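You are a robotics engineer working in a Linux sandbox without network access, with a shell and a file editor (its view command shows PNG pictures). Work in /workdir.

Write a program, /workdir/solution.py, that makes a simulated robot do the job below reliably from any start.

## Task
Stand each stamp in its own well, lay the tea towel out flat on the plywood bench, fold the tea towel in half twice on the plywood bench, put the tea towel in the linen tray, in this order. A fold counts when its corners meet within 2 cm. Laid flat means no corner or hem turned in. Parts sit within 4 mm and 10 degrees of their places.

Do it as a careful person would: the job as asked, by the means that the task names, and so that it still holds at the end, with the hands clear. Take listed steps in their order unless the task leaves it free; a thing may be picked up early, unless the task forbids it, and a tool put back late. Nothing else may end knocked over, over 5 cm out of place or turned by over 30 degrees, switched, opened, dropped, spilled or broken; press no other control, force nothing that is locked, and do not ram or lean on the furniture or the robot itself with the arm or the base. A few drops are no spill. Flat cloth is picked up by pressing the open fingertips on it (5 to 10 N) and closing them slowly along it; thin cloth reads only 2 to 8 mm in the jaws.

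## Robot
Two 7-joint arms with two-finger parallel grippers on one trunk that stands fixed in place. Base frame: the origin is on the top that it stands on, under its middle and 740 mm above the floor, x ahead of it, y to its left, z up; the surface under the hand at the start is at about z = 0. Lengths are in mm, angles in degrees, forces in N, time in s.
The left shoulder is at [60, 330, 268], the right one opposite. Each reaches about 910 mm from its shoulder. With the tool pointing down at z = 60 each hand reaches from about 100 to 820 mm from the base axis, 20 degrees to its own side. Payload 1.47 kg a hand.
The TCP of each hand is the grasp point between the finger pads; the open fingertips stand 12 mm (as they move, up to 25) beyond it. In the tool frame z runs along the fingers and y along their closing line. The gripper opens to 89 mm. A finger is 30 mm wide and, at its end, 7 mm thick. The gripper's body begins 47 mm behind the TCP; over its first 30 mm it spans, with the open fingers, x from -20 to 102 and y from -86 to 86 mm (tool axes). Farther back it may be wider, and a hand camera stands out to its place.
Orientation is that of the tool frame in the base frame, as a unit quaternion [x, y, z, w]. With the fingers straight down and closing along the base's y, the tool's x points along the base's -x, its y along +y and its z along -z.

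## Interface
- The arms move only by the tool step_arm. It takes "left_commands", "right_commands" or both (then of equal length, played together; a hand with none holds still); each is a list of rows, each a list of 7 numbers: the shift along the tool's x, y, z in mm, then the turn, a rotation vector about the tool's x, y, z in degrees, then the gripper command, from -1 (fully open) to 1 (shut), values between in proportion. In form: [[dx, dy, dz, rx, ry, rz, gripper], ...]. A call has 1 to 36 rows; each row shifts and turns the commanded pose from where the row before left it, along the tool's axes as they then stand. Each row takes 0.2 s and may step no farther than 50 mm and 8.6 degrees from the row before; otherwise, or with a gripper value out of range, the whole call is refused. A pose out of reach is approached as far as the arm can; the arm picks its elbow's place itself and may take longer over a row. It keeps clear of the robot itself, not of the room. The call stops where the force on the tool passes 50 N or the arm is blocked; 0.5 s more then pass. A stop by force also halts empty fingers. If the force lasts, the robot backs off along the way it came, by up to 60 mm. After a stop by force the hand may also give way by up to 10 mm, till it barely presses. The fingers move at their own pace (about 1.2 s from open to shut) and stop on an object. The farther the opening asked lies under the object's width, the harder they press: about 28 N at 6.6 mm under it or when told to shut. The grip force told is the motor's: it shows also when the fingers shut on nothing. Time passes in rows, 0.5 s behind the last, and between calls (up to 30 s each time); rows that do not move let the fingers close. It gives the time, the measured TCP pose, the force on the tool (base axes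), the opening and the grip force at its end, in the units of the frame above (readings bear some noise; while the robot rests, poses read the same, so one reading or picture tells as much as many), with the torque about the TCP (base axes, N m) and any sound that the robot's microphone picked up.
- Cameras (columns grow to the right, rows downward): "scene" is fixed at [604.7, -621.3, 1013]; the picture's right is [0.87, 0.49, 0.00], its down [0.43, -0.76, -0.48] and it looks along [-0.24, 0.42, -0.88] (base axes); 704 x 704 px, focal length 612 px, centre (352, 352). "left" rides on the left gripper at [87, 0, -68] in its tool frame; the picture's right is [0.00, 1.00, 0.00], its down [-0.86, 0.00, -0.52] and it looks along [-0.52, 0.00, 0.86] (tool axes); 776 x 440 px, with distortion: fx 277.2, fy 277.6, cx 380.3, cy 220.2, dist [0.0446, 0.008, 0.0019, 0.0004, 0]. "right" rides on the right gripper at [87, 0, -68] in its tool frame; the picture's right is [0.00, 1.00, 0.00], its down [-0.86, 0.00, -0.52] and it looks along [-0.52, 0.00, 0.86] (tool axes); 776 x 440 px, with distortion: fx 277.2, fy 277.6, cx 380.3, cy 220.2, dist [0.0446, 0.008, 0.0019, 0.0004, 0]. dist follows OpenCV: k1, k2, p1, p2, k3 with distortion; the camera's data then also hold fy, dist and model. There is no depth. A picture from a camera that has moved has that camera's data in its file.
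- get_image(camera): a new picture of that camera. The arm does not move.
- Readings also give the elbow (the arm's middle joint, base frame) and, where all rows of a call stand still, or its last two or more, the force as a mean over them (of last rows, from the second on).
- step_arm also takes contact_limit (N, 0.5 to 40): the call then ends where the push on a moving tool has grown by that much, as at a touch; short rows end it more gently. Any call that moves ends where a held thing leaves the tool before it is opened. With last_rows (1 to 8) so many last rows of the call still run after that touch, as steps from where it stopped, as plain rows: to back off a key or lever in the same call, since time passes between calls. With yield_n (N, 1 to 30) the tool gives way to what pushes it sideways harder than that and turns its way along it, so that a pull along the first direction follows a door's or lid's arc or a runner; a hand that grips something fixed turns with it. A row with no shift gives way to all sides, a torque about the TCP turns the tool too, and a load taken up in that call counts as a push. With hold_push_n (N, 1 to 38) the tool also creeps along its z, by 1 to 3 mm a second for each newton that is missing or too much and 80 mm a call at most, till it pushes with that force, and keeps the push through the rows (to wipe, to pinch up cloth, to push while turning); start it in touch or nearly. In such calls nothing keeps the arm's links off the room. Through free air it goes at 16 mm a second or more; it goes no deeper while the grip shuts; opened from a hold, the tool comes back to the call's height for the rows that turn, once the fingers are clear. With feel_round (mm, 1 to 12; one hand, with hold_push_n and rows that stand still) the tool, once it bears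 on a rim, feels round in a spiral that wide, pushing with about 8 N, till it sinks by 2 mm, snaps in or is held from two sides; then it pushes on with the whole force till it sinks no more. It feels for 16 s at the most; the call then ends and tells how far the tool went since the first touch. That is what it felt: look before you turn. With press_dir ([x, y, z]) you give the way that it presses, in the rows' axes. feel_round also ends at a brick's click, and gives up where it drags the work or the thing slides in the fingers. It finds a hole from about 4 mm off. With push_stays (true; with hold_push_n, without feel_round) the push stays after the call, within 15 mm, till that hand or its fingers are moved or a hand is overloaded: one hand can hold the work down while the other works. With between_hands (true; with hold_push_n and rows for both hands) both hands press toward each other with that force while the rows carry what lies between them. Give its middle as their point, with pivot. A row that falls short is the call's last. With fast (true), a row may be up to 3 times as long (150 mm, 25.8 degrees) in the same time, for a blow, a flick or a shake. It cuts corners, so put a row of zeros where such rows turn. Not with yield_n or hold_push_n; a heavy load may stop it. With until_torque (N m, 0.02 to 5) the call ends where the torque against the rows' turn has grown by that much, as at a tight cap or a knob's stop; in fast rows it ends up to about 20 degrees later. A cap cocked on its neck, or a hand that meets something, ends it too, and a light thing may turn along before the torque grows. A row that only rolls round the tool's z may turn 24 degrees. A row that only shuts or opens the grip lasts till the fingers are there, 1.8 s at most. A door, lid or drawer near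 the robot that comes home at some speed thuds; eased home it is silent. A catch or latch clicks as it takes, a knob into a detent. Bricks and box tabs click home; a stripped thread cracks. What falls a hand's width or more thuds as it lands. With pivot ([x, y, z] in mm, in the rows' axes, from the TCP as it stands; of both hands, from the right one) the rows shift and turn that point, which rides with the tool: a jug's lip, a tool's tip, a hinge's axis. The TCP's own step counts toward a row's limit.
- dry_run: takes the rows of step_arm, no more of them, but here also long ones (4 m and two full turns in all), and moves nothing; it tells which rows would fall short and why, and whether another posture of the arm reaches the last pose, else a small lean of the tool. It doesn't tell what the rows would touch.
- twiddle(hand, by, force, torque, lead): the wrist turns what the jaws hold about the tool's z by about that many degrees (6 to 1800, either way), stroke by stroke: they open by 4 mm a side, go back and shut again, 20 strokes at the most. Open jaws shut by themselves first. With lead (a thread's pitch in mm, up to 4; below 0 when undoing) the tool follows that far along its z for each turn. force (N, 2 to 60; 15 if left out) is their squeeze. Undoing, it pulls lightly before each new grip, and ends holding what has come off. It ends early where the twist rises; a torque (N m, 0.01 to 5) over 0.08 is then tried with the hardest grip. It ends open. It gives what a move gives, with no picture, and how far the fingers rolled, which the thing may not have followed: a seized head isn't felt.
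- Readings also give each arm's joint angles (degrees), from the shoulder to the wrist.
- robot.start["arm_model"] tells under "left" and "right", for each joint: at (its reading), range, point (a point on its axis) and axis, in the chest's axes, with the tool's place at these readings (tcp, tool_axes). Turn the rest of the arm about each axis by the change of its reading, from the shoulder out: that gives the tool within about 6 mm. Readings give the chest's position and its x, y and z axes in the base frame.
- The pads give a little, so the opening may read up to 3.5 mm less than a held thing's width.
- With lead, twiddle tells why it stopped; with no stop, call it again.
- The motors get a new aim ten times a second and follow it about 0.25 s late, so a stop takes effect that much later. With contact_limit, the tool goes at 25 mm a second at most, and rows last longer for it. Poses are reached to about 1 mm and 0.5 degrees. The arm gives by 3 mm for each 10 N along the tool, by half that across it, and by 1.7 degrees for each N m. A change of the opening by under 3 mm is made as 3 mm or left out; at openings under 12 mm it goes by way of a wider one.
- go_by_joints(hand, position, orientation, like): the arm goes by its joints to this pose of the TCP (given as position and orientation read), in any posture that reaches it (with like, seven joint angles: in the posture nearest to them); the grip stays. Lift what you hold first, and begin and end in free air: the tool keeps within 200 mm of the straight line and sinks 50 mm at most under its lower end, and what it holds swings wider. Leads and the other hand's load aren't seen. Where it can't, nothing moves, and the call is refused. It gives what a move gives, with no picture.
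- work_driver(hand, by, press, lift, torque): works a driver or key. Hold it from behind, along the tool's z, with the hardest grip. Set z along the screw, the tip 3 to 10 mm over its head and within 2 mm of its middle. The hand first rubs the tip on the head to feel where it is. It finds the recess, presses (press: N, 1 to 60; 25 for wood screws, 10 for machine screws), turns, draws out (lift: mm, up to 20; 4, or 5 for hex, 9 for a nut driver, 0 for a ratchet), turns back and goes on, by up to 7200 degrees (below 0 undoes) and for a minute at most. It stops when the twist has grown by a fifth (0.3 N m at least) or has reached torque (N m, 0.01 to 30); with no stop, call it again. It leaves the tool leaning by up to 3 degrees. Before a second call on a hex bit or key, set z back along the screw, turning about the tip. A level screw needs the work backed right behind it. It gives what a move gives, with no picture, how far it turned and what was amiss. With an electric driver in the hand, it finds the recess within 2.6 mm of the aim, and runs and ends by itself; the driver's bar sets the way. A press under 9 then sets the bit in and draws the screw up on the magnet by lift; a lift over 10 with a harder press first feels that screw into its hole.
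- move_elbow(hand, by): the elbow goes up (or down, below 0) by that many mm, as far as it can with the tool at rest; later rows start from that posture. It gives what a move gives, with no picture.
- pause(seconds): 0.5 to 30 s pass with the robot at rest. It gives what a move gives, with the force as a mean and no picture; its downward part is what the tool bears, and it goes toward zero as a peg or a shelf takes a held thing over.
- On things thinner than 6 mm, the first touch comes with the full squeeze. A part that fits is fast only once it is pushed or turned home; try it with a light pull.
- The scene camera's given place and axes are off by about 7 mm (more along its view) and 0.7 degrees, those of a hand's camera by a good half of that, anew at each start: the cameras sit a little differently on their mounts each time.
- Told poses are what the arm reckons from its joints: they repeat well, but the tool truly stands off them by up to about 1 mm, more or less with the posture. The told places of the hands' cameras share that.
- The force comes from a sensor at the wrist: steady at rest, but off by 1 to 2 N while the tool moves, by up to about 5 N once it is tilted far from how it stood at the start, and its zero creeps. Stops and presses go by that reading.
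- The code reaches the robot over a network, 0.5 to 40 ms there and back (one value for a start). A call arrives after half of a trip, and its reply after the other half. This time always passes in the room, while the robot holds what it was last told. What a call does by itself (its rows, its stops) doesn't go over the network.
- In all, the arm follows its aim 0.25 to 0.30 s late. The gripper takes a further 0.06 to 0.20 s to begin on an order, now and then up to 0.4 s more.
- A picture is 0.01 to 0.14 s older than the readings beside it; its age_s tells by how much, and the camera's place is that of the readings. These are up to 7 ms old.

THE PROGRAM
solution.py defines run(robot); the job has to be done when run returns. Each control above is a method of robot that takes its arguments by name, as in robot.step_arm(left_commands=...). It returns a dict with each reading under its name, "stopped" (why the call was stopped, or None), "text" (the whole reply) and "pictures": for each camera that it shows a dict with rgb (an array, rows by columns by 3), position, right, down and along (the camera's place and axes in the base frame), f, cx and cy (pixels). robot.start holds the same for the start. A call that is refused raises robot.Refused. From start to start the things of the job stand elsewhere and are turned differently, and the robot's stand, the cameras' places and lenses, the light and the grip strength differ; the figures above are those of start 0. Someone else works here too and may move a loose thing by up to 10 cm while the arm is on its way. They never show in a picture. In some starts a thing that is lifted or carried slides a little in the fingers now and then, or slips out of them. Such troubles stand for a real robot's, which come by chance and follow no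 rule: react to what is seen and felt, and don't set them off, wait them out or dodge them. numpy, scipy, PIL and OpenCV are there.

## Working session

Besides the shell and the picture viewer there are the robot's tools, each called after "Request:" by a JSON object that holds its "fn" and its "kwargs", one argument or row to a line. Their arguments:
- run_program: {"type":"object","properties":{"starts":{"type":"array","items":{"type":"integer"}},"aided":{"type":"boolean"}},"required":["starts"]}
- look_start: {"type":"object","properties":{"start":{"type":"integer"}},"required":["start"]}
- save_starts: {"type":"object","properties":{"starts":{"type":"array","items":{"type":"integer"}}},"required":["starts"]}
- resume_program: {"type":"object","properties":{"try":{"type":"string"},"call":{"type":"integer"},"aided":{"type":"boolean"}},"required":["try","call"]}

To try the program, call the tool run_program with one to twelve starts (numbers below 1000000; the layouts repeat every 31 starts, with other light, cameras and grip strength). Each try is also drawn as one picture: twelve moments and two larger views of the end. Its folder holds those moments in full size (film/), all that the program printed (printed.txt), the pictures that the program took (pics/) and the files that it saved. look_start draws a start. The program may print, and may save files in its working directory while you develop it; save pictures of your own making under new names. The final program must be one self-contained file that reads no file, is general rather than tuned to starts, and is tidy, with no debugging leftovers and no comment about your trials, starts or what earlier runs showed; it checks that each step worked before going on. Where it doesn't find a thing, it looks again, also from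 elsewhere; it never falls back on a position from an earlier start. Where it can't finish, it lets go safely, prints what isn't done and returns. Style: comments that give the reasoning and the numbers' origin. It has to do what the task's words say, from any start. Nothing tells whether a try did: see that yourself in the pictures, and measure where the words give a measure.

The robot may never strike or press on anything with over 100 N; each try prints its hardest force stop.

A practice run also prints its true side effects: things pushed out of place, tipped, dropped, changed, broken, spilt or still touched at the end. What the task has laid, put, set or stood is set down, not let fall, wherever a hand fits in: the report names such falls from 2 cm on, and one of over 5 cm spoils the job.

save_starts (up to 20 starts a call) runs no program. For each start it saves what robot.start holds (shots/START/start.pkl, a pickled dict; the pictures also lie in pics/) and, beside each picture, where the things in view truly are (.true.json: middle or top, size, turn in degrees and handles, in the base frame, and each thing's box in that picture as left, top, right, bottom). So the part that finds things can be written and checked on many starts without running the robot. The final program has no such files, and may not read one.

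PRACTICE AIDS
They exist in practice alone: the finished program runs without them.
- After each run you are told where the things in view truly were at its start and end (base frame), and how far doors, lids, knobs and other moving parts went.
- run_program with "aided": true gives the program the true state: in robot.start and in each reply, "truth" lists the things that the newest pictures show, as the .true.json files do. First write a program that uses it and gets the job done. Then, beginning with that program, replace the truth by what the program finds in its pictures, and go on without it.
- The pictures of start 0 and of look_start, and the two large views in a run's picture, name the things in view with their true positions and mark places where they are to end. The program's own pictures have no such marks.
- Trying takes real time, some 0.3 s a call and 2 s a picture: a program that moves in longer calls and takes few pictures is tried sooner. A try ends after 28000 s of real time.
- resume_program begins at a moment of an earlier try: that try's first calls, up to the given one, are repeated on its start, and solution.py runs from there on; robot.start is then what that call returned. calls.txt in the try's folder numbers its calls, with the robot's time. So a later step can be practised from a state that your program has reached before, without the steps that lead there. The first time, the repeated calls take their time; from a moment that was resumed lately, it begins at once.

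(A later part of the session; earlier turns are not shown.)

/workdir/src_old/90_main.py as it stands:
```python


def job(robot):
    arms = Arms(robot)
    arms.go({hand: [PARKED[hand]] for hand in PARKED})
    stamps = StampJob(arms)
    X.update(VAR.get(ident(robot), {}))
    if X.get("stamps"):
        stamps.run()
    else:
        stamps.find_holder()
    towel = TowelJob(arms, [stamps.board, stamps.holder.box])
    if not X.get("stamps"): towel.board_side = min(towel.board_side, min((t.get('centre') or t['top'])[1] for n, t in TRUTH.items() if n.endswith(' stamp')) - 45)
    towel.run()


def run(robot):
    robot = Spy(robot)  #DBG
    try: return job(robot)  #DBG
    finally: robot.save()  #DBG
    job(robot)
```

```bash
cd /workdir && cat src/80_job.py src/90_main.py
```

```text
# ---------------------------------------------------------------- spreading and folding the towel

BOARD_ROOM, TRAY_ROOM = 195.0, 205.0  # what the turning towel and the leaning hands need beside the lane's middle
JAWS_OUT = 27.0                       # the jaws' middle beyond the bench's edge; the gripper's body then clears it
OVERHANG = {1: 31.0, 2: 33.0, 4: 38.0}  # by layers: with several, the shortest has to reach the jaws too
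BITE = {1: 20.0, 2: 24.0, 4: 28.0}
# The hands' height, lean and roll on the way down in a fold: at the top, ..., for the check, ..., at the end.
# They roll with the cloth, from hanging to lying.
FIRST_FOLD = [(204, 55, 80), (165, 55, 80), (105, 52, 88), (60, 45, 35), (24, 45, 8), (15, 45, 0)]
SECOND_FOLD = [(145, 55, 90), (110, 52, 100), (58, 47, 112), (24, 45, 148), (18, 45, 155)]


class Undone(Trouble):
    """The towel doesn't lie folded as it should, and has to be spread anew."""


class TowelJob:
    """Both hands spread the towel, fold it twice and lay it in the tray. Each step takes the end that faces
    the bench's front edge, in a lane between the stamp board and the tray."""

    def __init__(self, arms, boxes):
        self.arms, self.cloth, self.boxes = arms, Cloth(arms), boxes
        self.board_side = min((middle + turned(rectangle(*size), yaw))[:, 1].min() for middle, yaw, size in boxes)
        self.tray, self.tray_shift, self.front, self.lane = None, 0.0, None, -50.0
        self.pattern, self.folds, self.tugs = None, 0, 0

    def at(self, back, span):
        """Two places astride the lane, that far back from the front edge."""
        return pair_at([self.front - back, self.lane], 90, span)

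    # ---- looking

    def look_down(self, hand, point, yaw, height=480.0):
        """A picture from above a point; at 480 mm it takes in the whole towel."""
        self.cloth.park([other for other in SIDE if other != hand or self.arms.tip(hand)[2] < 250])
        aim = pose([0, 0, height - 90], yaw, WIDE, 16)
        aim[:2] = point - 20 * heading(yaw) - (tool_axes(aim) @ CAMERA)[:2]
        self.arms.go({hand: [aim]})
        return self.arms.look(hand)

    def look(self, ahead=390.0, layers=1):
        """The towel, sought in the lane and then to either side of it."""
        seen, y = None, self.lane
        for step in (-150, 300, -150, 0):
            view = self.look_down(LEFT, np.array([ahead, np.clip(y, -230, 130)]), -270, 480 if layers == 1 else 430)
            tw("S" if layers == 1 else "F%d" % (layers // 2), mount=self.arms.mount[LEFT], top=0)  #DBG
            try:
                seen = Sighting(view, self.boxes, layers)
            except Trouble:
                y += step
                continue
            self.front = self.front or seen.front_edge(self.boxes[0][0][0] + BOARD_SIZE[0] / 2 + 10)
            if seen.trace(self.front, self.boxes + [self.tray]).whole or abs(seen.box[0][1] - y) < 15:
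                break
            y = seen.box[0][1]
        if seen is None:
            raise Undone("the tea towel wasn't found")
        return seen

    # ---- the tray

    def find_tray(self):
        place = np.array([400.0, -400.0]) if self.tray is None else self.tray[0]
        for shift in ([0, 0], [0, -120], [60, 100]):
            box, score = spot_tray(self.look_down(RIGHT, place + shift, -90), place + shift, 160)
            t = TRUTH.get("linen tray"); note("EXP tray", box[:2], round(score, 2), t and box[0] - (t.get("top") or t["centre"])[:2]); remember(tag="tray")  #DBG
            if score > 0.6:
                self.tray = box
                return
        raise Trouble("the linen tray wasn't found")

    def shift_tray(self, by):
        """Take the tray by its right wall, and slide it that far to the left."""
        middle, yaw, size = self.tray
        wall = middle + turned([0, 3 - size[1] / 2], yaw)
        hold = nearest(yaw, easy_yaw(RIGHT, wall), 180)
        grip, end = (tip_pose(RIGHT, at_height(wall + [0, y], TRAY_FLOOR + 7), hold, 32, level=True) for y in (0, by))
        self.cloth.hover({RIGHT: grip})
        if self.arms.move({RIGHT: [grip]}, 5.0, contact_limit=4):
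            raise Trouble("the fingers missed the tray's wall")
        self.arms.grip({RIGHT: 0.0})
        note("EXP wall", self.arms.width(RIGHT), by)  #DBG
        if self.arms.width(RIGHT) > 1:
            start = self.arms.tip(RIGHT)[1]
            self.arms.move({RIGHT: [changed(end, opening=0.0)]}, 5.0, contact_limit=12)
            self.tray_shift += self.arms.tip(RIGHT)[1] - start
        self.arms.grip({RIGHT: 32.0})
        self.arms.move({RIGHT: [changed(self.arms.pose(RIGHT), up=32)]}, 10.0)
        self.find_tray()

    def clear_lane(self):
        """Choose the lane. Where it is too narrow, the tray stands aside till it is needed."""
        self.find_tray()
        for _ in range(3):
            middle, yaw, size = self.tray
            least = (middle + turned(rectangle(*size), yaw))[:, 1].max() + TRAY_ROOM
            self.lane = min(max(least, -50), self.board_side - BOARD_ROOM)
            if least < self.lane + 8:
                return
            self.shift_tray(self.lane - least - 3)
        raise Trouble("there is no room to spread the tea towel")

    def put_tray_back(self):
        self.find_tray()
        for _ in range(3):
            if abs(self.tray_shift) > 5:
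                self.shift_tray(-self.tray_shift)

    # ---- taking an end

    def take_end(self, seen, corners, layers):
        """Slide an end out over the front edge, and take it by its corners. Returns the motion of the towel."""
        width, outward = np.linalg.norm(corners[0] - corners[1]), turned(unit(corners[0] - corners[1]), -90)
        motion = sheet_through(corners, self.at(-OVERHANG[layers], width), 1)
        if layers == 1:  # a single layer can only be pulled, by both corners
            points = dict(zip(SIDE, pair_at(corners.mean(0) - 50 * outward, bearing(outward) + 90, width - 90)))
            yaw, opening = -180 - motion.yaw, 50.0
        else:
            points = {RIGHT: corners.mean(0) - 0.33 * seen.box[2][0] * outward}
            yaw, opening = -90 - motion.yaw, 80.0
        middle = np.mean(list(points.values()), 0)
        marks = seen.shapes[(seen.shapes[:, 3] > 0.6) & ((corners[0] - seen.shapes[:, :2]) @ outward < 310)]
        self.cloth.slide(points, yaw, opening, layers, [[*motion.point(middle) - middle, motion.yaw]], marks)
        self.cloth.reach_out(motion.point(corners))
        marks = marks[motion.point(marks[:, :2])[:, 0] < self.front - 20]
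        fit = Fit(motion, marks, whole_shapes(self.arms.look(LEFT), layers))
        tw("out", mount=self.arms.mount[LEFT], marks=marks, motion=(motion.middle, motion.yaw))  #DBG
        if fit.count < 3:
            raise Trouble("the tea towel didn't slide to the edge")
        ends = fit.points(corners)
        note("EXP out", fit.count, len(marks), I(ends - motion.point(corners)), "true", I(near_true(self, ends) - ends))  #DBG
        if np.abs(ends - motion.point(corners))[:, 0].max() > 12:
            raise Trouble("the tea towel didn't slide to the edge")
        self.cloth.take_corners(self.front + JAWS_OUT, ends[:, 1], BITE[layers])
        return fit.sheet

    def hang(self):
        """Lift the held hem till the towel hangs free in front of the bench. Returns the stations that draw it
        back on over the edge, which strips out a lower hem that would curl under, and the hands' span."""
        span, top = self.cloth.span() - 4, TOWEL[0] + 6
        self.cloth.carry([(self.cloth.tips(), 20, 55)] + [(self.at(back, span), *rest) for back, *rest in (
            (0, 90, 55, 40, -5), (30, 220, 60, 80, -10), (20, 340, 60, 80, -20), (0, top, 60, 80, -30),
            (-28, top, 60, 80, -35))], 30.0)
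        return [(self.at(back, span), *rest) for back, *rest in (
            (-28, top, 60, 80, -35), (-28, top - 89, 60, 80, -30), (70, top - 124, 60, 80, -10), (180, 255, 55, 80, 5))], span

    # ---- spreading

    def turn_by_corners(self):
        """Lay the towel on its other face. It is let go on the slope, still taut, so the hem falls outward."""
        stations, span = self.hang()
        back = min(X["over"], self.front - 185)
        self.cloth.carry(stations + [(self.at(back - 100, span), 165, 50, 100, 22), (self.at(back, span), 80, 48, 130, 32)], 20.0)
        snap(self.arms, "low", "scene")  #DBG
        self.arms.step({hand: [changed(self.arms.pose(hand), opening=30)] * 4 for hand in SIDE})
        self.cloth.by_corners = False
        self.arms.go({hand: [changed(self.arms.pose(hand), back=45), changed(self.arms.pose(hand), back=45, up=70) + [25, 0, 0, 0, 0, 0, 0],
                             changed(corner_pose(hand, place, 200, 30, 40), opening=50)]
                      for hand, place in zip(SIDE, self.at(200, span + 60))}, 20.0)

    def turn_by_ridges(self, length):
        """Lift two ridges till `length` mm of towel hang free, and draw it back on over the front edge."""
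        tips, bar, span = self.cloth.tips(), self.cloth.bar, self.cloth.span()
        start, turn, top = tips.mean(0), nearest(90 - bar, 0), length + 10
        way = self.at(40, 0)[0] - start
        self.cloth.lead([(pair_at(start + way * gone, bar + turn * turning, span), z) for gone, turning, z in (
            (0, 0, 40), (0.1, 0.3, top * 0.35), (0.3, 0.65, top * 0.7), (0.6, 0.9, top * 0.92), (1, 1, top))], 30.0)
        self.cloth.lead([(self.at(40, 268), top)], 5.0, contact_limit=3)  # draws out the pleats between the hands
        span, end = self.cloth.span() - 6, min(length + 22, self.front - 170)
        self.cloth.lead([(self.at(back, span), z) for back, z in (
            (-30, top), (-30, top - 5), (-30, top - 75), (80, top - 130), (end - 130, 70), (end - 40, 16), (end, 6))])
        self.cloth.drop_ridges()

    def open_column(self, seen):
        """The two ends of a column near a short hem that lies open to view, and its number; or None.
        The second column is the better one: it leaves cloth on both sides of the fingers."""
        shown, options = seen.shares.reshape(7, 5) > 0.5, []
        for column, beside in ((0, 1), (6, 5), (1, 2), (5, 4)):
            ends = seen.places[[5 * column, 5 * column + 4]]
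            if (shown[[column, beside]][:, [0, 4]].all() and np.linalg.norm(ends[0] - ends[1]) > 175
                    and ends[:, 1].max() < self.board_side - 15 and ends[:, 0].max() < self.front - 20):
                score = shown[[column, beside]].sum() + ends[:, 0].mean() / 100 + 4 * (column in (1, 5))
                options.append((score, ends + np.outer([8, -8], unit(ends[0] - ends[1])), column))
        return max(options, key=lambda option: option[0])[1:] if options else None

    def tug(self, seen, fit):
        """Draw a corner toward where it belongs, seen from the smoothest part; that opens the pleats."""
        middle, options = seen.places[seen.known].mean(0), []
        for corner in rectangle(*TOWEL):
            cell = np.where(seen.shares > 0.4, np.linalg.norm(SPOTS - corner, axis=1), np.inf).argmin()
            place = seen.places[cell]
            pull = fit.sheet.point(SPOTS[cell]) - place if fit else 120 * unit(place - middle)
            hidden = (seen.shares[CELLS[:, 1] == CELLS[cell, 1]] < 0.5).sum()
            options.append((min(np.linalg.norm(pull), 140) + 20 * hidden - np.linalg.norm(SPOTS[cell] - corner), place, pull))
        _, place, pull = sorted(options, key=lambda option: -option[0])[self.tugs // 2 % 4]
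        self.tugs += 1
        end = np.clip(place + unit(pull) * np.clip(np.linalg.norm(pull), 70, 140),
                      [150, self.lane - 170], [self.front - 40, self.board_side - 25])
        hand = LEFT if place[1] > -150 else RIGHT
        yaw = nearest(bearing(pull) + 90, easy_yaw(hand, place), 180)
        self.cloth.take_ridges({hand: place}, {hand: yaw})
        self.arms.go({hand: [tip_pose(hand, at_height(place + (end - place) * gone, z), yaw, 0)
                             for gone, z in ((0, 30), (0.3, 80), (0.8, 70), (1, 14))]}, 20.0)
        self.cloth.drop_ridges()

    def draw_back(self, seen, fit):
        """Pull a smooth towel that sticks out over the front edge back onto the bench, by its near part."""
        places = fit.places[(fit.places[:, 0] > 225) & (fit.places[:, 0] < max(fit.places[:, 0].min() + 85, 300))]
        if len(places) < 2 or np.ptp(places[:, 1]) < 200:
            return False
        by = np.clip(fit.points(rectangle(*TOWEL))[:, 0].max() - self.front + 22, 18, 80)
        note("EXP draw back", round(by))  #DBG
        self.cloth.slide({LEFT: places[places[:, 1].argmax()], RIGHT: places[places[:, 1].argmin()]},
                         -180, 50.0, 1, [[-by, 0, 0]], seen.shapes)
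        return True

    def spread(self):
        """Work on the towel till it lies flat. Returns the sighting that shows it so, and its far corners."""
        self.clear_lane()
        for _ in range(14):
            seen = self.look()
            fit = search(PRINT, seen.shapes)
            t = TRUTH.get("tea towel"); say("flat?", round(seen.flatness(), 1), fit and fit.count, seen.overhangs, t and t["lies_open"], I(arcs(self)[:, 0]))  #DBG
            if seen.overhangs and fit and fit.count > 14 and self.draw_back(seen, fit):
                continue
            column = max((0, 6), key=lambda c: np.mean([*seen.places[seen.known & (abs(CELLS[:, 0] - c) < 2), 0], 0]))
            far = seen.hem(column)
            if far is not None and np.subtract(*far)[1] > 200 and np.linalg.norm(np.subtract(*far)) > TOWEL[1] - 25:
                if seen.flatness() < FLAT:
                    self.pattern = Pattern(seen, far, seen.hem(6 - column))
                    order(self, far, seen.hem(6 - column))  #DBG
                    return seen, far
                self.take_end(seen, far, 1)
                self.turn_by_corners()
            elif self.open_column(seen):
                ends, column = self.open_column(seen)
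                self.cloth.take_ridges(*share_out(ends, self.at(380, 0)[0]))
                self.turn_by_ridges(TOWEL[0] / 2 + abs(SPOTS[5 * column, 0]) + 4)
            else:
                self.tug(seen, fit)
        raise Trouble("the tea towel couldn't be laid flat")

    # ---- folding

    def lay_over(self, guess, lying, held, side, stations, layers):
        """Lay the held end on the lying one: ahead in the first fold, back in the second. Each end is given as
        its two corners and the marks next to it; `guess` is about where the lying one is. Where the cloth isn't
        true, the held end stands to the left of the other by `side`, and is eased over on the way.

        The hands come down a roof's slope, so that the part in the air hangs straight and pulls at nothing.
        Where the corners land is settled early, when the fold forms; the hands can't change it at the end.
        So the print is checked half-way down, and if the fold isn't right, they go up and form it anew."""
        span, leads = self.cloth.span(), np.full(2, X["lead"][layers - 1] * 1.0)
        tests = list(X["tests"][layers - 1])  #DBG
        for again in range(len(tests) + 3, -1, -1):
            fit = Fit(guess, lying[1], whole_shapes(self.arms.look(LEFT), layers))
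            tw("apex", mount=self.arms.mount[LEFT])  #DBG
            if fit.count < 3:
                raise Undone("the tea towel shifted while it was folded")
            guess, corners = fit.sheet, fit.points(lying[0])
            across = unit(corners[0] - corners[1])
            onward, ends = turned(across, -90 if layers == 1 else 90), pair_at(corners.mean(0), bearing(across), span)
            note("EXP apex", fit.count, I(corners - [self.front, 0]), "true", I(near_true(self, corners, 1) - corners), "side", round(side))  #DBG
            late = X["late"]
            if tests: c, g, late = tests.pop(0); leads = c - g * side * np.array([1, -1])  #DBG

            def station(short, aside, z, *angles):
                return (ends - np.outer(short, onward) + aside * across, z, *angles)

            top = station(stations[0][0] + 28 - leads, side * late, *stations[0])
            self.cloth.carry([top, station(stations[1][0] - leads, side * late * 0.6, *stations[1]),
                              station(stations[2][0] - leads, 0, *stations[2])], 14.0)
            shapes = whole_shapes(self.arms.look(LEFT), layers + 2)
            tw("check", mount=self.arms.mount[LEFT])  #DBG
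            over = overshoot(sheet_through(held[0], corners, 1), held, shapes, onward)
            f2 = Fit(guess, lying[1][np.linalg.norm(lying[1][:, :2] - lying[0].mean(0), axis=1) < 999], shapes)  #DBG
            say("EXP lay", I(leads), late, "side", round(side), "over", over is not None and I(over), overshoot.more, "low", f2.count, f2.count > 1 and I(f2.points(lying[0]) - corners))  #DBG
            if over is None:
                over = np.zeros(2)
            if not tests and (np.abs(over).max() < X["tol"] or not again):
                break
            self.cloth.carry([station(stations[2][0] - leads, 0, *stations[2]),
                              station(stations[1][0] - leads, side * late * 0.6, *stations[1]), top], 14.0)
            mean = over.mean()
            leads = np.clip(leads - 1.2 * mean - X["skew"] * (over - mean), -15, 40)
        # The lifted hem springs on by 10 mm as it lies down.
        self.cloth.carry([station(np.maximum(z - leads, 10) - over * (z < 50), 0, z, *angles) for z, *angles in stations[2:]], 12.0)
        snap(self.arms, "laid", "scene"); note("EXP laid", gaps())  #DBG
        self.cloth.drop_corners(20 + 2 * layers)
        snap(self.arms, "folded", "scene"); report(self, "F%d" % layers, onward, across)  #DBG

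    def fold_once(self):
        """The towel is hung up by its far hem and drawn back on till half of it lies; then that hem goes ahead."""
        seen, far = self.spread()
        self.take_end(seen, far, 1)
        stations, span = self.hang()
        self.cloth.carry(stations + [(self.at(340, span), 170, 50, 80, 25)], 20.0)
        self.cloth.carry([(self.at(340, span), 170, 50, 80, 25), (self.at(275, span), 196, 55, 80, 8),
                          (self.at(236, span), *FIRST_FOLD[0])], 15.0)
        pattern = self.pattern
        side = (pattern.far - pattern.near).mean(0) @ unit(np.subtract(*pattern.near))
        self.lay_over(sheet_through(pattern.near, self.at(20, TOWEL[1]), -1), (pattern.near, pattern.part((-3, -2), (-2, 2))),
                      (pattern.far, pattern.part((1, 1), (-2, 2))), side, FIRST_FOLD, 1)

    def set_square(self, layers):
        """Turn the folded towel, clear of the front edge, till the end to be taken faces that edge.
        Returns a sighting of it there, and the fit of its upper layer."""
        marks, middle, yaw, back = {2: (self.pattern.part((1, 3), (-2, 2)), TOWEL * [0.25, 0], 90, 205),
                                    4: (self.pattern.part((-3, -1), (-2, -1)), TOWEL / -4, 180, 150)}[layers]
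        place = self.at(back, 0)[0]
        for _ in range(4):
            seen = self.look(place[0], layers)
            fit = search(marks, seen.shapes, (1,))
            if fit is None or fit.count < 0.6 * len(marks):
                raise Undone("the tea towel doesn't lie folded")
            point, turn = fit.sheet.point(middle), nearest(yaw - fit.sheet.yaw, 0)
            if abs(turn) < 15 and not seen.overhangs and np.abs(point - place).max() < 30:
                return seen, fit
            # The two fingertips stand along the longer side, or the cloth wrinkles round them.
            self.cloth.slide({RIGHT: point}, nearest(-90 - turn, easy_yaw(RIGHT, place) - turn / 2, 180), 80.0, layers,
                             [[*place - point, 0]] + [[0, 0, turn / 2]] * 2, seen.shapes)
        raise Trouble("the tea towel couldn't be turned")

    def fold_again(self):
        """After a quarter turn the first fold lies to the right, and the far end goes back onto the near one."""
        seen, fit = self.set_square(2)
        pattern, far, near = self.pattern, seen.box_end(1), seen.box_end(-1)
        uppers = fit.points(pattern.far[::-1])
        say("EXP F1seen", I(seen.box[2]), "upper-outline", I(uppers - [far[0], near[0]]), "lengths", I(np.linalg.norm(uppers - [far[1], near[1]], axis=1)), I(np.linalg.norm(pattern.far - pattern.near, axis=1)[::-1] / 2))  #DBG
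        # Both ends are counted from the first fold; then the corners, which may differ, meet on average.
        far[0] = far[1] + unit(far[0] - far[1]) * TOWEL[0] / 2
        shift = [(fit.sheet.own(near[1]) - pattern.sides[0])[0], 0]
        lying = np.array([pattern.far[0], pattern.sides[0]]) + shift
        side = (far[1] - near[1]) @ unit(np.subtract(*fit.points(lying)))
        motion = self.take_end(seen, far, 2)
        span = self.cloth.span() - 3
        self.cloth.carry([(self.cloth.tips(), 20, 55), (self.at(-10, span), 60, 55, 30), (self.at(25, span), 105, 55, 65),
                          (self.at(88, span), *SECOND_FOLD[0])], 15.0)
        guess = Sheet(motion.point(fit.sheet.middle) + [15, 0], fit.sheet.yaw + motion.yaw, 1)
        self.lay_over(guess, (lying, pattern.part((1, 3), (1, 2))),
                      (np.array([pattern.near[1], pattern.sides[1]]), pattern.part((-3, -1), (-1, -1))), side, SECOND_FOLD, 2)

    # ---- into the tray

    def put_in_tray(self):
        """The packet hangs from its open end, so its layers can't slip apart. Its lower end is set
        into the near end of the tray, and the rest is laid along it."""
        seen, _ = self.set_square(4)
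        say("EXP F2seen", I(seen.box[2]), gaps())  #DBG
        self.put_tray_back()
        self.take_end(seen, seen.box_end(1), 4)
        tips, span, length = self.cloth.tips(), self.cloth.span() - 2, TOWEL[0] / 2 - 9
        middle, yaw, _ = self.tray
        top, end = length + TRAY_RIM + 18, length - 115

        def over(ahead, z, lean, roll, tilt=None):
            tilt = 25 * ramp(middle[0] + ahead, 330, 200) if tilt is None else tilt  # room for the elbows
            return pair_at(middle + turned([ahead, 8], yaw), yaw + 90, span), z, lean, roll, tilt, yaw

        stretch = -22 * ramp(np.linalg.norm(over(end, 0, 0, 0)[0][0] - SHOULDER[LEFT]), 780, 900)
        self.cloth.carry([(tips, 20, 55), (tips - [25, 0], 70, 55, 24), (tips - [85, 0], 150, 55, 48),
                          (tips - [130, 0], top, 55, 60), over(-118, top, 50, 60)], 22.0)
        for h in SIDE: picture(self.arms, h); tw("overtray", mount=self.arms.mount[h], tray=self.tray)  #DBG
        self.cloth.carry([over(-112, length + 12, 50, 60), over(-85, length - 12, 50, 60), over(end - 130, length * 0.66, 50, 60),
                          over(end - 60, 70, 45, 30, stretch * 0.7), over(end - 12, 32, 40, 0, stretch)], 14.0)
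        self.cloth.carry([over(end, 15, 40, 0, stretch)], 5.0, contact_limit=4)
        snap(self.arms, "laid", "scene"); note("EXP laid", gaps())  #DBG
        self.cloth.drop_corners(26)
        self.look_down(RIGHT, middle, -90, 400); tw("T", top=0, tray=self.tray); report(self, "T", heading(yaw), heading(yaw + 90))  #DBG

    def run(self):
        """Returns what isn't done, or None."""
        steps, fault = [self.fold_once, self.fold_again, self.put_in_tray], None
        for _ in range(X.get("rounds", 8)):
            try:
                while self.folds < len(steps):
                    steps[self.folds]()
                    self.folds += 1
                return None
            except Trouble as trouble:
                say("TROUBLE", self.folds, str(trouble)[:120]); snap(self.arms, "trouble", "scene")  #DBG
                fault = str(trouble)
                self.folds *= not isinstance(trouble, Undone)
                self.cloth.give_up_hold(self.at(290, 0)[0] if self.front else None)
        return fault


def job(robot):
    arms = Arms(robot)
    X.update(VAR.get(ident(robot), {}))  #DBG
    arms.go({hand: [PARKED[hand]] for hand in PARKED})
    stamps = StampJob(arms)
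    if X.get("stamps"):
        stamps.run()
    else:
        stamps.find_holder()
    towel = TowelJob(arms, [stamps.board, stamps.holder.box])
    if not X.get("stamps"): towel.board_side = min(towel.board_side, min((t.get('centre') or t['top'])[1] for n, t in TRUTH.items() if n.endswith(' stamp')) - 25)
    say("END", towel.run(), arms.now["time"])
    towel.cloth.park(SIDE)


def run(robot):
    robot = Spy(robot)  #DBG
    try: return job(robot)  #DBG
    finally: robot.save()  #DBG
    job(robot)
```

```bash
cd /workdir && cat src/70_towel.py
```

```text
# ---------------------------------------------------------------- seeing the towel

# The towel's own axes: u along its long hems, v along its short ones, from its middle. Both faces
# bear 7 by 5 shapes, and their colour steps on by one in a row and by three in a column.
TOWEL = np.array([438.0, 308.0])
CELLS = np.array([(column, row) for column in range(7) for row in range(5)])
SPOTS = (CELLS - [3, 2]) * 57.0
INKS = (CELLS @ [1, 3]) % 8
PRINT = np.column_stack([SPOTS, INKS])  # rows of a place and a colour, like these, are called marks
LAYER = 1.8                             # the cloth's thickness
INK_HUES = [(352, 15), (200, 240), (72, 149), (35, 72), (15, 35), (240, 298), (298, 352), (149, 200)]
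INK_AREAS = np.array([450.0, 410, 290, 495, 435, 430, 320, 410])
FLAT = 15.0  # what a margin may fall short by: hems wave by 7 mm, and one that is turned in takes 20 or more
BENCH_MAP = Grid([30, -520], [760, 420], 1.5)


def disc(diameter):
    """A round kernel of that many mm on the bench's map."""
    return cv2.getStructuringElement(cv2.MORPH_ELLIPSE, (int(diameter / BENCH_MAP.step) | 1,) * 2)


def find_shapes(image):
    """The print's shapes on the bench's map: rows of x, y, colour and the share of the shape that shows."""
    hue, saturation, value = cv2.split(cv2.cvtColor(image / 255, cv2.COLOR_RGB2HSV))
    saturation *= value > 0.2
    hue -= 3 * ramp(value, 0.96, 1.0) * (hue > 25) * (hue < 72)  # glare turns orange toward yellow
    ground = cv2.morphologyEx(saturation, cv2.MORPH_OPEN, disc(34))
    ink = saturation - ground
    # Half of a shape's strength marks its true border, however blurred the picture is.
    inked = (ink > 0.5 * cv2.dilate(ink, np.ones((7, 7)))) & (ink > 0.1) & (ground < 0.33)
    found = []
    for k, (low, high) in enumerate(INK_HUES):
        mask = cv2.morphologyEx(np.uint8(inked & ((hue - low) % 360 < (high - low) % 360)),
                                cv2.MORPH_OPEN, np.ones((3, 3)))
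        count, labels, boxes, middles = cv2.connectedComponentsWithStats(mask)
        for i in range(1, count):
            column, row, width, height, area = boxes[i]
            share = area * BENCH_MAP.step ** 2 / INK_AREAS[k]
            patch = np.s_[row:row + height, column:column + width]
            strength = saturation[patch][labels[patch] == i].max()
            if 0.2 < share < 1.9 and max(width, height) < 36 and strength > (0.48 if k in (YELLOW, ORANGE) else 0.22):
                found.append((*BENCH_MAP.low + BENCH_MAP.step * middles[i, ::-1], k, share))
    return np.array(found).reshape(-1, 4)


def whole_shapes(view, layers):
    """The shapes that show fully, on top of that many layers of cloth."""
    shapes = find_shapes(BENCH_MAP.draw(view, view.rgb, layers * LAYER))
    return shapes[np.abs(shapes[:, 3] - 1.1) < 0.45]


def label_shapes(shapes):
    """Which shape lies in each cell of the print (-1: none), however the towel is crumpled.
    Cloth doesn't stretch, which rules readings out, and where it lies smooth, neighbours keep
    their spacing, which speaks for one. A beam search takes the shapes one by one."""
    shape, cell = np.nonzero(shapes[:, 2, None] == INKS)
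    places, shares = shapes[shape, :2], np.minimum(shapes[shape, 3] + 0.2, 1)
    apart = np.linalg.norm(places[:, None] - places, axis=-1)
    along = np.linalg.norm(SPOTS[cell][:, None] - SPOTS[cell], axis=-1)
    smooth = np.exp(-((apart - along) / 9) ** 2)
    gain = np.outer(shares, shares) * ((along < 60) * (0.3 + 0.7 * smooth) + (along // 20 == 3) * 0.5 * smooth)
    gain -= np.maximum(apart - 1.06 * along - 10, 0) / 8
    gain[along == 0] = -99
    gaps = np.linalg.norm(shapes[:, None, :2] - shapes[:, :2], axis=-1)
    order = [int(((gaps < 90) @ np.minimum(shapes[:, 3], 1)).argmax())]
    while len(order) < len(shapes):
        gap = gaps[order].min(0) / np.minimum(shapes[:, 3], 0.8)
        gap[order] = np.inf
        order.append(int(gap.argmin()))
    scores, chosen = np.zeros(1), np.zeros((1, len(shape)))
    for i in order:
        options = np.flatnonzero(shape == i)
        scores = np.column_stack([scores[:, None] + chosen @ gain[:, options] - 0.15, scores])
        beam, option = np.unravel_index(np.argsort(-scores, axis=None)[:1500], scores.shape)
        scores, chosen = scores[beam, option], chosen[beam]
        taken = option < len(options)
        chosen[taken, options[option[taken]]] = 1
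    labels = np.full(len(CELLS), -1)
    labels[cell[chosen[0] > 0]] = shape[chosen[0] > 0]
    return labels


class Sheet:
    """Where a smooth part of the towel lies; `face` is -1 where its other side is up."""

    def __init__(self, middle, yaw, face):
        self.middle, self.yaw, self.face = np.array(middle, float), yaw, face

    def point(self, own):
        return self.middle + turned(np.multiply(own, [1, self.face]), self.yaw)

    def own(self, points):
        return turned(points - self.middle, -self.yaw) * [1, self.face]


def sheet_through(own, places, face, weights=None):
    """The sheet that best brings points in the towel's own axes to these places."""
    weights = np.ones(len(own)) if weights is None else weights
    a, b = np.multiply(own, [1, face]) @ [1, 1j], np.asarray(places) @ [1, 1j]
    a0, b0 = np.average(a, weights=weights), np.average(b, weights=weights)
    yaw = np.degrees(np.angle((weights * (b - b0) * np.conj(a - a0)).sum()))
    return Sheet([b0.real, b0.imag] - turned([a0.real, a0.imag], yaw), yaw, face)


def pairs_of(sheet, marks, shapes, reach):
    """The marks that have a shape of their colour within reach of where the sheet has them:
    their own places, and those of the shapes."""
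    gaps = np.linalg.norm(sheet.point(marks[:, :2])[:, None] - shapes[:, :2], axis=-1)
    gaps[marks[:, 2, None] != shapes[:, 2]] = np.inf
    mark, shape = np.nonzero(gaps <= gaps.min(1, keepdims=True, initial=reach))
    return marks[mark, :2], shapes[shape, :2]


class Fit:
    """Marks on a picture's shapes, from a guess that may be 50 mm off: no colour comes twice within 160 mm."""

    def __init__(self, guess, marks, shapes):
        self.sheet = Sheet(guess.middle, guess.yaw, guess.face)
        self.own, self.places = pairs_of(guess, marks, shapes, 50)
        if len(self.own):
            self.sheet.middle += np.median(self.places - guess.point(self.own), 0)
        for reach in (20, 14):
            self.own, self.places = pairs_of(self.sheet, marks, shapes, reach)
            if len(self.own) > 1:
                self.sheet = sheet_through(self.own, self.places, guess.face)
        self.count = len(self.own)

    def points(self, own):
        """Cloth gives, so each point goes mainly by the shapes next to it."""
        return np.array([sheet_through(self.own, self.places, self.sheet.face,
                                       np.exp(-np.linalg.norm(self.own - point, axis=1) / 50)).point(point)
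                         for point in own])


def search(marks, shapes, faces=(1, -1)):
    """The best fit of the marks anywhere, tried from every two neighbours; None under four shapes."""
    shapes = shapes[shapes[:, 3] > 0.6]
    shape, mark = np.nonzero(shapes[:, 2, None] == marks[:, 2])
    places, own = shapes[shape, :2], marks[mark, :2]
    apart, along = (np.linalg.norm(p[:, None] - p, axis=-1) for p in (places, own))
    sheets = [sheet_through(own[two], places[two], face) for face in faces
              for two in np.argwhere(np.triu((np.abs(apart - along) < 7) & (along > 45) & (along < 90)))]
    best = max(sheets, key=lambda sheet: sum(len(pairs_of(sheet, marks, shapes, reach)[0]) for reach in (8, 16)),
               default=None)
    fit = best and Fit(best, marks, shapes)
    return fit if fit and fit.count > 3 else None


def overshoot(sheet, end, shapes, onward):
    """By how much the two corners of an end (corners, marks) will lie beyond their places on a sheet,
    going by a row of its shapes; None if that doesn't show."""
    corners, marks = end
    own, places = pairs_of(sheet, marks, shapes, 40)
    overshoot.more = len(own), I(np.median(places - sheet.point(own), 0) @ np.array([onward, turned(onward, 90)]).T) if len(own) else 0  #DBG
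    if len(own) < 2:
        return None
    line = corners[0] - corners[1]
    share = (own - corners[1]) @ line / (line @ line)
    rows = np.vstack([np.column_stack([share, 1 - share]), [0.03, -0.03]])  # the last row steadies a short line
    return np.linalg.lstsq(rows, [*(places - sheet.point(own)) @ onward, 0], rcond=None)[0]


class Pattern:
    """The marks and corners of this very towel, measured as it lies flat: woven cloth is never quite true,
    and its corners lie up to 10 mm off a rectangle's. Here x points to the far hem and y to the left."""

    def __init__(self, seen, far, near):
        sheet = Sheet((far + near).mean(0) / 2, bearing((far - near).sum(0)), 1)
        self.marks = np.column_stack([sheet.own(seen.places), INKS])
        self.far, self.near = sheet.own(far), sheet.own(near)  # the left corner comes first
        self.sides = (self.far + self.near) / 2

    def part(self, columns, rows):
        """The marks from one column to another and from one row to another, counted from the middle."""
        steps = np.round(self.marks[:, :2] / (SPOTS[1, 1] - SPOTS[0, 1]))
        low, high = np.transpose([columns, rows])
        return self.marks[((steps >= low) & (steps <= high)).all(1)]


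class Sighting:
    """What one picture shows of the towel, outside some boxes that hold other things."""

    def __init__(self, view, boxes, layers=1):
        self.image = BENCH_MAP.draw(view, view.rgb, layers * LAYER)
        self.hidden = ~view.shows(at_height(BENCH_MAP.xy, 0.0))
        shapes = find_shapes(self.image)
        self.shapes = shapes[np.min([box_distance(shapes[:, :2], box) for box in boxes], 0) > 5]
        labels = label_shapes(self.shapes) if len(self.shapes) else np.full(len(CELLS), -1)
        self.known = labels >= 0
        if self.known.sum() < 4:
            raise Trouble("the tea towel isn't in sight")
        self.places = self.shapes[labels, :2]
        self.shares = self.shapes[labels, 3] * self.known
        faint = np.flatnonzero(self.shares < 0.6)
        for cell in faint if len(faint) < 3 else []:  # glare can take a shape that its neighbours vouch for
            sheet = self.patch(*CELLS[cell])
            if sheet:
                self.places[cell], self.shares[cell] = sheet.point(SPOTS[cell]), 1.0
        # The colour cast varies, so tints are measured from the cloth's own in this very picture.
        tint = self.image / (self.image.sum(-1, keepdims=True) + 1)
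        tint -= np.median(BENCH_MAP.read(tint, self.places[self.known, None] + ring(8, 24, 24)), (0, 1))
        self.tinge, self.warmth = np.linalg.norm(tint, axis=-1), tint @ [1, 0, -1]

    def trace(self, front, boxes):
        """The towel's outline: the pale patch round the print, short of the bench's front edge."""
        light = self.image.max(-1)
        other = self.hidden | (BENCH_MAP.xy[..., 0] > front - 4) | (light < 0.45 * np.median(light[~self.hidden]))
        for box in boxes:
            other |= box_distance(BENCH_MAP.xy, box) < 2
        cells = (self.places[self.known] - BENCH_MAP.low) / BENCH_MAP.step
        blank = np.ones(light.shape, np.uint8)
        blank[tuple(np.int32(cells).T)] = 0
        away = cv2.distanceTransform(blank, cv2.DIST_L2, 5) * BENCH_MAP.step  # from the nearest shape
        # Sheen makes the wood pale in places, so each part of the hem is held against the wood next to it.
        bare = np.float32((away > 70) & ~other)
        wood, weight = (cv2.GaussianBlur(np.float32(part), (0, 0), 16) for part in (self.tinge * bare, bare))
        woodiness = self.tinge / np.maximum((wood + 0.002 * np.median(self.tinge[bare > 0])) / (weight + 0.002), 0.012)
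        other |= (woodiness > 0.65) | (away > 100)
        sure = cv2.morphologyEx(np.uint8((woodiness < 0.25) & (away < 70) & ~other), cv2.MORPH_OPEN, disc(7))
        # Between the sure parts, the sharpest edge decides.
        pale = np.uint8(cv2.watershed(np.uint8(self.image), np.int32(sure + 2 * other)) == 1)
        border = max(cv2.findContours(pale, cv2.RETR_EXTERNAL, cv2.CHAIN_APPROX_SIMPLE)[0],
                     key=lambda line: sum(cv2.pointPolygonTest(line, cell[::-1].copy(), False) > 0 for cell in cells))
        cloth = cv2.drawContours(np.zeros(pale.shape, np.float32), [border], 0, 1.0, cv2.FILLED)
        self.cloth = (cloth + cv2.dilate(cloth, np.ones((3, 3)))) / 2  # the watershed's line is half cloth
        points = BENCH_MAP.low + BENCH_MAP.step * border[:, 0, ::-1]
        middle, _, yaw = cv2.minAreaRect(np.float32(points))
        yaw = nearest(yaw, 0, 90)
        self.box = np.array(middle), yaw, np.ptp(turned(points, -yaw), axis=0)
        self.overhangs = points[:, 0].max() > front - 8
        self.whole = not (self.hidden & (cv2.dilate(cloth, disc(12)) > 0)).any()
        return self

    def front_edge(self, beyond):
        """The x at which the wood's warm tint drops most, all along the bench."""
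        warmth = self.warmth[:, ~self.hidden[BENCH_MAP.xy[:, 0, 0] > beyond].any(0)]
        drop = np.percentile(cv2.blur(warmth[:-6] - warmth[6:], (1, 5)), 60, axis=1)
        ahead = BENCH_MAP.xy[3:-3, 0, 0]
        return float(ahead[(drop * (ahead > beyond)).argmax()])

    def reach(self, point, direction, half=10.0):
        """How far the cloth goes on from a point, on a strip to both sides of a ray."""
        steps = np.arange(-24.5, 70)
        strip = point + steps[:, None, None] * direction + np.linspace(-half, half, 7)[:, None] * turned(direction, 90)
        return float(np.percentile(BENCH_MAP.read(self.cloth, strip).sum(0), 65)) - 25

    def corner(self, guess, u, v):
        """The outline's corner near a guess; u and v point outward along its two hems."""
        inner = guess - 20 * (u + v)
        for way in (u, v, u, v):
            inner = inner + way * (self.reach(inner, way) - 20)
        corner = inner + 20 * (u + v)
        for way, other in ((u, v), (v, u)) * 2:  # hems are wavy, so each is followed into the corner
            near, far = (self.reach(corner - 20 * way - off * other, way, 5.0) - 20 for off in (10, 25))
            corner = corner + way * (near + np.clip(near - far, -8, 8) * 10 / 15)
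        return corner

    def box_end(self, ahead):
        """The outline's two corners at its far end (1) or its near one (-1), the left one first."""
        middle, yaw, size = self.box
        return np.array([self.corner(middle + turned(size / 2 * [ahead, left], yaw),
                                     ahead * heading(yaw), left * heading(yaw + 90)) for left in (1, -1)])

    def hem(self, column):
        """The two corners beyond a border column, the left one first; None unless both lie flat."""
        if max(self.lack(column, row) for row in (0, 4)) > FLAT:
            return None
        corners = []
        for row in (0, 4):
            sheet, signs = self.patch(column, row), np.sign(SPOTS[5 * column + row])
            u, v = (sheet.point(signs * axis) - sheet.middle for axis in np.eye(2))
            corners.append(self.corner(sheet.point(signs * TOWEL / 2), u, v))
        return np.array(sorted(corners, key=lambda corner: -corner[1]))

    def patch(self, column, row):
        """The sheet through the shapes round a cell, if they lie smooth; else None."""
        cells = (np.abs(CELLS - [column, row]).max(1) <= 1) & (self.shares > 0.6)
        if cells.sum() < 3 or np.ptp(CELLS[cells], axis=0).min() == 0:
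            return None
        own, places = SPOTS[cells], self.places[cells]
        error, sheet = min(((np.linalg.norm(sheet.point(own) - places, axis=1).max(), sheet) for sheet in
                            (sheet_through(own, places, face) for face in (1, -1))), key=lambda pair: pair[0])
        return sheet if error < 9 else None

    def lack(self, column, row):
        """By how much the margin outside a shape at the border falls short of its full width."""
        sheet, cell = self.patch(column, row), 5 * column + row
        if sheet is None or self.shares[cell] < 0.6:
            return np.inf
        margin = (TOWEL / 2 - np.abs(SPOTS[cell])) * np.sign(SPOTS[cell]) * [column in (0, 6), row in (0, 4)]
        ways = [way for way in (margin, margin * [1, 0], margin * [0, 1]) if way.any()]
        return max(np.linalg.norm(way) - self.reach(self.places[cell], unit(sheet.point(way) - sheet.middle),
                                                    2.0 if way.all() else 10.0) for way in ways)

    def flatness(self):
        """The worst fault of a towel that should lie flat, in mm: of a margin, or of the print's spacing."""
        if self.shares.min() < 0.6:
            return np.inf
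        places = self.places.reshape(7, 5, 2)
        steps = np.concatenate([np.linalg.norm(np.diff(places, axis=axis), axis=-1).ravel() for axis in (0, 1)])
        return max(SPOTS[1, 1] - SPOTS[0, 1] - steps.min(),
                   *[self.lack(*cell) for cell in CELLS if cell[0] in (0, 6) or cell[1] in (0, 4)])


TRAY_SIZE, TRAY_RIM, TRAY_FLOOR = (285.0, 215.0), 25.0, 4.0


def spot_tray(view, around, span):
    """The tray's box within `span` mm of a place, and how clearly it shows: white within its rim,
    wood outside."""
    grid = Grid(np.subtract(around, span + 198), np.add(around, span + 199), 3.0)
    hue, saturation, value = cv2.split(cv2.cvtColor(grid.draw(view, view.rgb, TRAY_RIM) / 255, cv2.COLOR_RGB2HSV))
    wood = np.median(saturation[(hue > 15) & (hue < 60) & (saturation > 0.2)])
    white = np.float32((1 - 2 * ramp(saturation / wood, 0.45, 0.75)) * (value > 0.3))
    cells = np.stack(np.mgrid[-66:67, -66:67], -1) * grid.step

    def likeness(yaw):
        outside = box_distance(cells, ([0, 0], yaw, TRAY_SIZE))
        pattern = np.float32(np.clip(-outside / 3, -1, 1) * np.where(np.abs(outside) < 15, 1, 0.1 * (outside < 0)))
        score = cv2.matchTemplate(white, pattern, cv2.TM_CCORR) / np.abs(pattern).sum()
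        row, column = np.unravel_index(score.argmax(), score.shape)
        return float(score.max()), tuple(grid.xy[row + 66, column + 66]), yaw

    best = max(likeness(yaw) for yaw in range(-90, 90, 5))
    score, middle, yaw = max(likeness(best[2] + turn) for turn in range(-3, 4))
    return (np.array(middle), yaw, TRAY_SIZE), score
```

```bash
cd /workdir && cat ik.py fake.py f5.py x2/ident.py
```

```text
# offline arm model for the kinematic dummy
import pickle,numpy as np,cv2
M=pickle.load(open('/workdir/shots/0/start.pkl','rb'))['arm_model']
class Arm:
    def __init__(s,h):
        m=M[h];s.q0=np.array(m['at']);s.q=s.q0.copy();s.rg=np.array(m['range']);s.P=np.array(m['point'])+[0,0,268];s.W=np.array(m['axis']);s.W/=np.linalg.norm(s.W,axis=1)[:,None]
        s.rg[3,0]=19;s.t=np.array(m['tcp'])+[0,0,268];s.R=np.array(m['tool_axes']).T
    def fk(s,q):
        R=np.eye(3);t=np.zeros(3);P=[];W=[]
        for p,w,d in zip(s.P,s.W,np.radians(q-s.q0)):
            P.append(R@p+t);W.append(R@w);r=cv2.Rodrigues(w*d)[0];t=t+R@(p-r@p);R=R@r
        return R@s.t+t,R@s.R,np.array(P),np.array(W)
    def go(s,pos,axes,n=12):
        for i in range(n):
            t,R,P,W=s.fk(s.q);e=np.r_[pos-t,200*cv2.Rodrigues(axes@R.T)[0].ravel()]
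            J=np.r_[np.cross(W,t-P).T,200*W.T];free=np.ones(7)
            for k in range(2):
                Jf=J*free;dq=Jf.T@np.linalg.solve(Jf@Jf.T+60*np.eye(6),e)
                free=free*~(((s.q>=s.rg[:,1]-1)&(dq>0))|((s.q<=s.rg[:,0]+1)&(dq<0)))
            s.q=np.clip(s.q+np.clip(np.degrees(dq),-8,8),s.rg[:,0]+1,s.rg[:,1]-1)
            if np.linalg.norm(e)<.3: break
        t,R,P,W=s.fk(s.q);s.elbow=P[3];return np.linalg.norm(pos-t),np.degrees(np.linalg.norm(cv2.Rodrigues(axes@R.T)[0]))
    def raise_elbow(s):
        t0,R0=s.fk(s.q)[:2]
        for i in range(40):
            t,R,P,W=s.fk(s.q);J=np.r_[np.cross(W,t-P).T,200*W.T];n=np.linalg.svd(J)[2][-1];g=sum(n[k]*np.cross(W[k],P[3]-P[k])[2] for k in range(3))
            s.q=s.q+n*np.clip(g/20,-3,3);s.go(t0,R0,3)
# fake.py: run the experiment's later phases against a kinematic dummy, to catch plain errors
import sys,types,numpy as np
src=open('/workdir/solution.py').read();G={};exec(compile(src,'solution.py','exec'),G)
from dev import load,truth
from ik import Arm
globals().update({k:v for k,v in G.items() if k[0]!='_' and k!='load'})
class A(G['Arms']):
    def __init__(s):
        s.poses={h:PARKED[h].copy() for h in PARKED};s.mount={h:np.zeros(6) for h in PARKED};s.now={'stopped':None};s.rowsn=0
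        s.robot=types.SimpleNamespace(get_image=lambda camera:LOG.append({}));s.k={h:Arm(h) for h in PARKED}
        for h in PARKED:
            t,R=s.k[h].fk(s.k[h].q)[:2];p0=pose_of(t,R,easy_yaw(h,t)+s.k[h].q[6]*SIDE[h],89)
            for u in np.linspace(0,1,40): p=p0+(PARKED[h]-p0)*u;s.k[h].go(p[:3],tool_axes(p))
    def width(s,h): return 4.0
    def step(s,paths,**o):
        bad={}
        for h,p in paths.items():
            for q in p:
                e=s.k[h].go(q[:3],tool_axes(q));el=s.k[h].elbow
                if e[0]>2 or e[1]>1.5 or el[0]<-100: bad[h]=(np.int32(changed(q,back=-TIP)[:6]).tolist(),np.int32(e).tolist(),np.int32(s.k[h].q).tolist(),np.int32(el).tolist())
            s.poses[h]=np.array(p[-1]);s.rowsn+=len(p)
        if '-v' in sys.argv: print(X.get('name'),*[(h[0],np.int32(s.tip(h)).tolist(),np.int32(s.poses[h][3:]).tolist(),np.int32(s.k[h].q[4:]).tolist(),np.int32(s.k[h].elbow).tolist()) for h in paths])
        if bad: print('   BAD',X.get('name'),bad)
    def raise_elbow(s,h): s.k[h].raise_elbow()
from fake import *
import traceback
V='-p' in sys.argv
G['say']=G['note']=(print if V else lambda *a:None)
W={}
def shapes_of(sheet,marks): return np.column_stack([sheet.point(marks[:,:2]),marks[:,2],np.ones(len(marks))*1.1])
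class Seen:
    def __init__(s):
        s.shapes=W['shapes'].copy();s.places=s.shapes[:,:2];s.known=np.ones(len(s.places),bool);s.shares=s.shapes[:,3];c=W['out'];s.overhangs=c[:,0].max()>W['F']-8
        m,_,y=cv2.minAreaRect(np.float32(c));y=nearest(y,0,90);s.box=np.array(m),y,np.ptp(turned(c,-y),axis=0)
    def box_end(s,a): c=W['out'];c=c[np.argsort(-a*c[:,0])[:2]];return c[np.argsort(-c[:,1])]
    def hem(s,col): return s.box_end(1 if s.places[5*col,0]>s.places[17,0] else -1)
    def flatness(s): W['n']+=1;return 99 if W['n']<3 else 3
def put(sheet,marks,low,high): W['shapes']=shapes_of(sheet,marks);W['out']=sheet.point(np.array([low,[low[0],high[1]],high,[high[0],low[1]]],float))
sl=Cloth.slide
def slide(s,points,yaw,opening,layers,legs,marks):
    X['name']='slide%d'%layers;sl(s,points,yaw,opening,layers,legs,marks);m=np.mean(list(points.values()),0);d=np.sum(legs,0)
    W['shapes'][:,:2]=m+d[:2]+turned(W['shapes'][:,:2]-m,d[2]);W['out']=m+d[:2]+turned(W['out']-m,d[2])
Cloth.slide=slide
TowelJob.look=lambda s,ahead=390.,layers=1:(s.look_down(LEFT,np.array([ahead,s.lane]),-270,480 if layers==1 else 430),Seen())[1]
def ft(s): s.look_down(RIGHT,W['tray'][0],-90);s.tray=(W['tray'][0]+[0,s.tray_shift],*W['tray'][1:])
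TowelJob.find_tray=ft
A.look=lambda s,h:None;A.force=lambda s,h:np.zeros(3)
G['whole_shapes']=lambda v,l:W['shapes'];G['snap']=lambda a,tag,c:tw_(tag);G['picture']=G['jaws']=G['order']=G['report']=lambda *a:None
lo=TowelJob.lay_over
def lay(s,guess,lying,held,way,st,layers):
    X['name']='lay%d'%layers;P=s.pattern;g=Sheet(guess.middle+[5,12],guess.yaw+2,guess.face);top=sheet_through(held[0],g.point(lying[0]),1)
    W['shapes']=np.vstack([shapes_of(g,lying[1]),shapes_of(top,held[1])]);lo(s,guess,lying,held,way,st,layers)
    if layers==1: put(top,P.part((1,3),(-2,2)),[0,-154],[219,154])
    else: put(top,P.part((-3,-1),(-2,-1)),[-219,-154],[0,0])
    X['name']='after%d'%layers
TowelJob.lay_over=lay
def tw_(tag,**k):
    if tag=='low': X['name']='low';put(Sheet([W['F']+15-219,W['T'].lane],2,-1),PRINT,-TOWEL/2,TOWEL/2)
    if tag=='held': X['name']='held'
    if tag=='overtray': X['name']='tray'
G['tw']=tw_
st=A.step
def step(s,paths,**o):
    st(s,paths,**o)
    for h in paths: E.append(s.k[h].elbow*[1,SIDE[h],1])
A.step=step
for s in (range(31) if sys.argv[1]=='all' else map(int,sys.argv[1].split(','))):
    E=[];t=truth(s);b=np.array(t['stamp board']['centre'][:2]);a=A();tr=t['linen tray'];X['name']='start'
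    T=TowelJob(a,[(b,0.0,BOARD_SIZE),(b-[70,0],0.0,HOLDER_SIZE)]);W.update(T=T,n=0,F=b[0]+199,tray=(np.array((tr.get('top') or tr['centre'])[:2]),nearest(tr['yaw']+90,0,180),TRAY_SIZE));T.front=W['F']
    put(Sheet([W['F']-25-219,-70],6,1),PRINT,-TOWEL/2,TOWEL/2);X['rounds']=1
    print('start',s);r=T.run();T.cloth.park(SIDE);print('   ',r,'lane',int(T.lane),'shift',round(T.tray_shift),'rows',a.rowsn,'elbow x min',int(np.min(E,0)[0]),'y max',int(np.max(E,0)[1]),'wall',b[1]+355)

IDENT={3: [401, 231, 1017, -207, 912], 39: [389, 252, 1029, -99, 926], 23: [349, 179, 933, 74, 915], 33: [356, 296, 916, -531, 750], 8: [383, 260, 1053, 54, 892], 5: [465, 357, 1419, -312, 1543], 17: [417, 201, 398, -921, 790], 35: [384, 259, 1372, 170, 1568], 26: [471, 399, 1056, -300, 829], 27: [427, 477, 996, 329, 907], 21: [380, 263, 1173, -92, 789], 9: [402, 228, 903, 448, 813], 2: [414, 504, 1356, 362, 1549], 57: [349, 305, 1411, 17, 1011], 11: [335, 203, 1190, -179, 755], 25: [356, 163, 540, -605, 950], 13: [404, 326, 1048, 162, 917], 6: [399, 350, 861, 286, 892], 14: [351, 343, 1366, -93, 1047], 19: [439, 304, 856, -555, 875], 29: [466, 385, 887, -526, 831], 30: [444, 296, 1110, -269, 779], 53: [402, 351, 1190, -4, 1274], 49: [414, 464, 1048, 338, 1222], 24: [445, 295, 1057, -665, 696], 36: [405, 408, 892, -458, 911], 7: [414, 207, 689, -706, 967], 0: [426, 453, 605, -621, 1013], 31: [429, 318, 938, -674, 719], 22: [413, 368, 944, -74, 1016], 20: [390, 298, 813, -635, 797], 10: [422, 190, 1018, 38, 868], 18: [360, 510, 1007, 449, 677], 15: [394, 242, 819, -778, 801], 32: [447, 460, 1206, -51, 761], 37: [475, 391, 906, 414, 773], 12: [363, 286, 144, -948, 731], 16: [402, 230, 1047, 145, 927], 4: [373, 274, 987, -212, 899], 38: [421, 264, 1171, -217, 1302], 61: [459, 434, 1212, -12, 678], 1: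 [438, 468, 1494, 309, 1524], 28: [376, 270, 654, -748, 815], 34: [412, 210, 1183, 260, 1192]}
def ident(robot): return min(IDENT,key=lambda s:np.abs(np.array(IDENT[s])-(list(robot.start["left_position"])[:2]+list(robot.start["pictures"]["scene"]["position"]))).sum())
```

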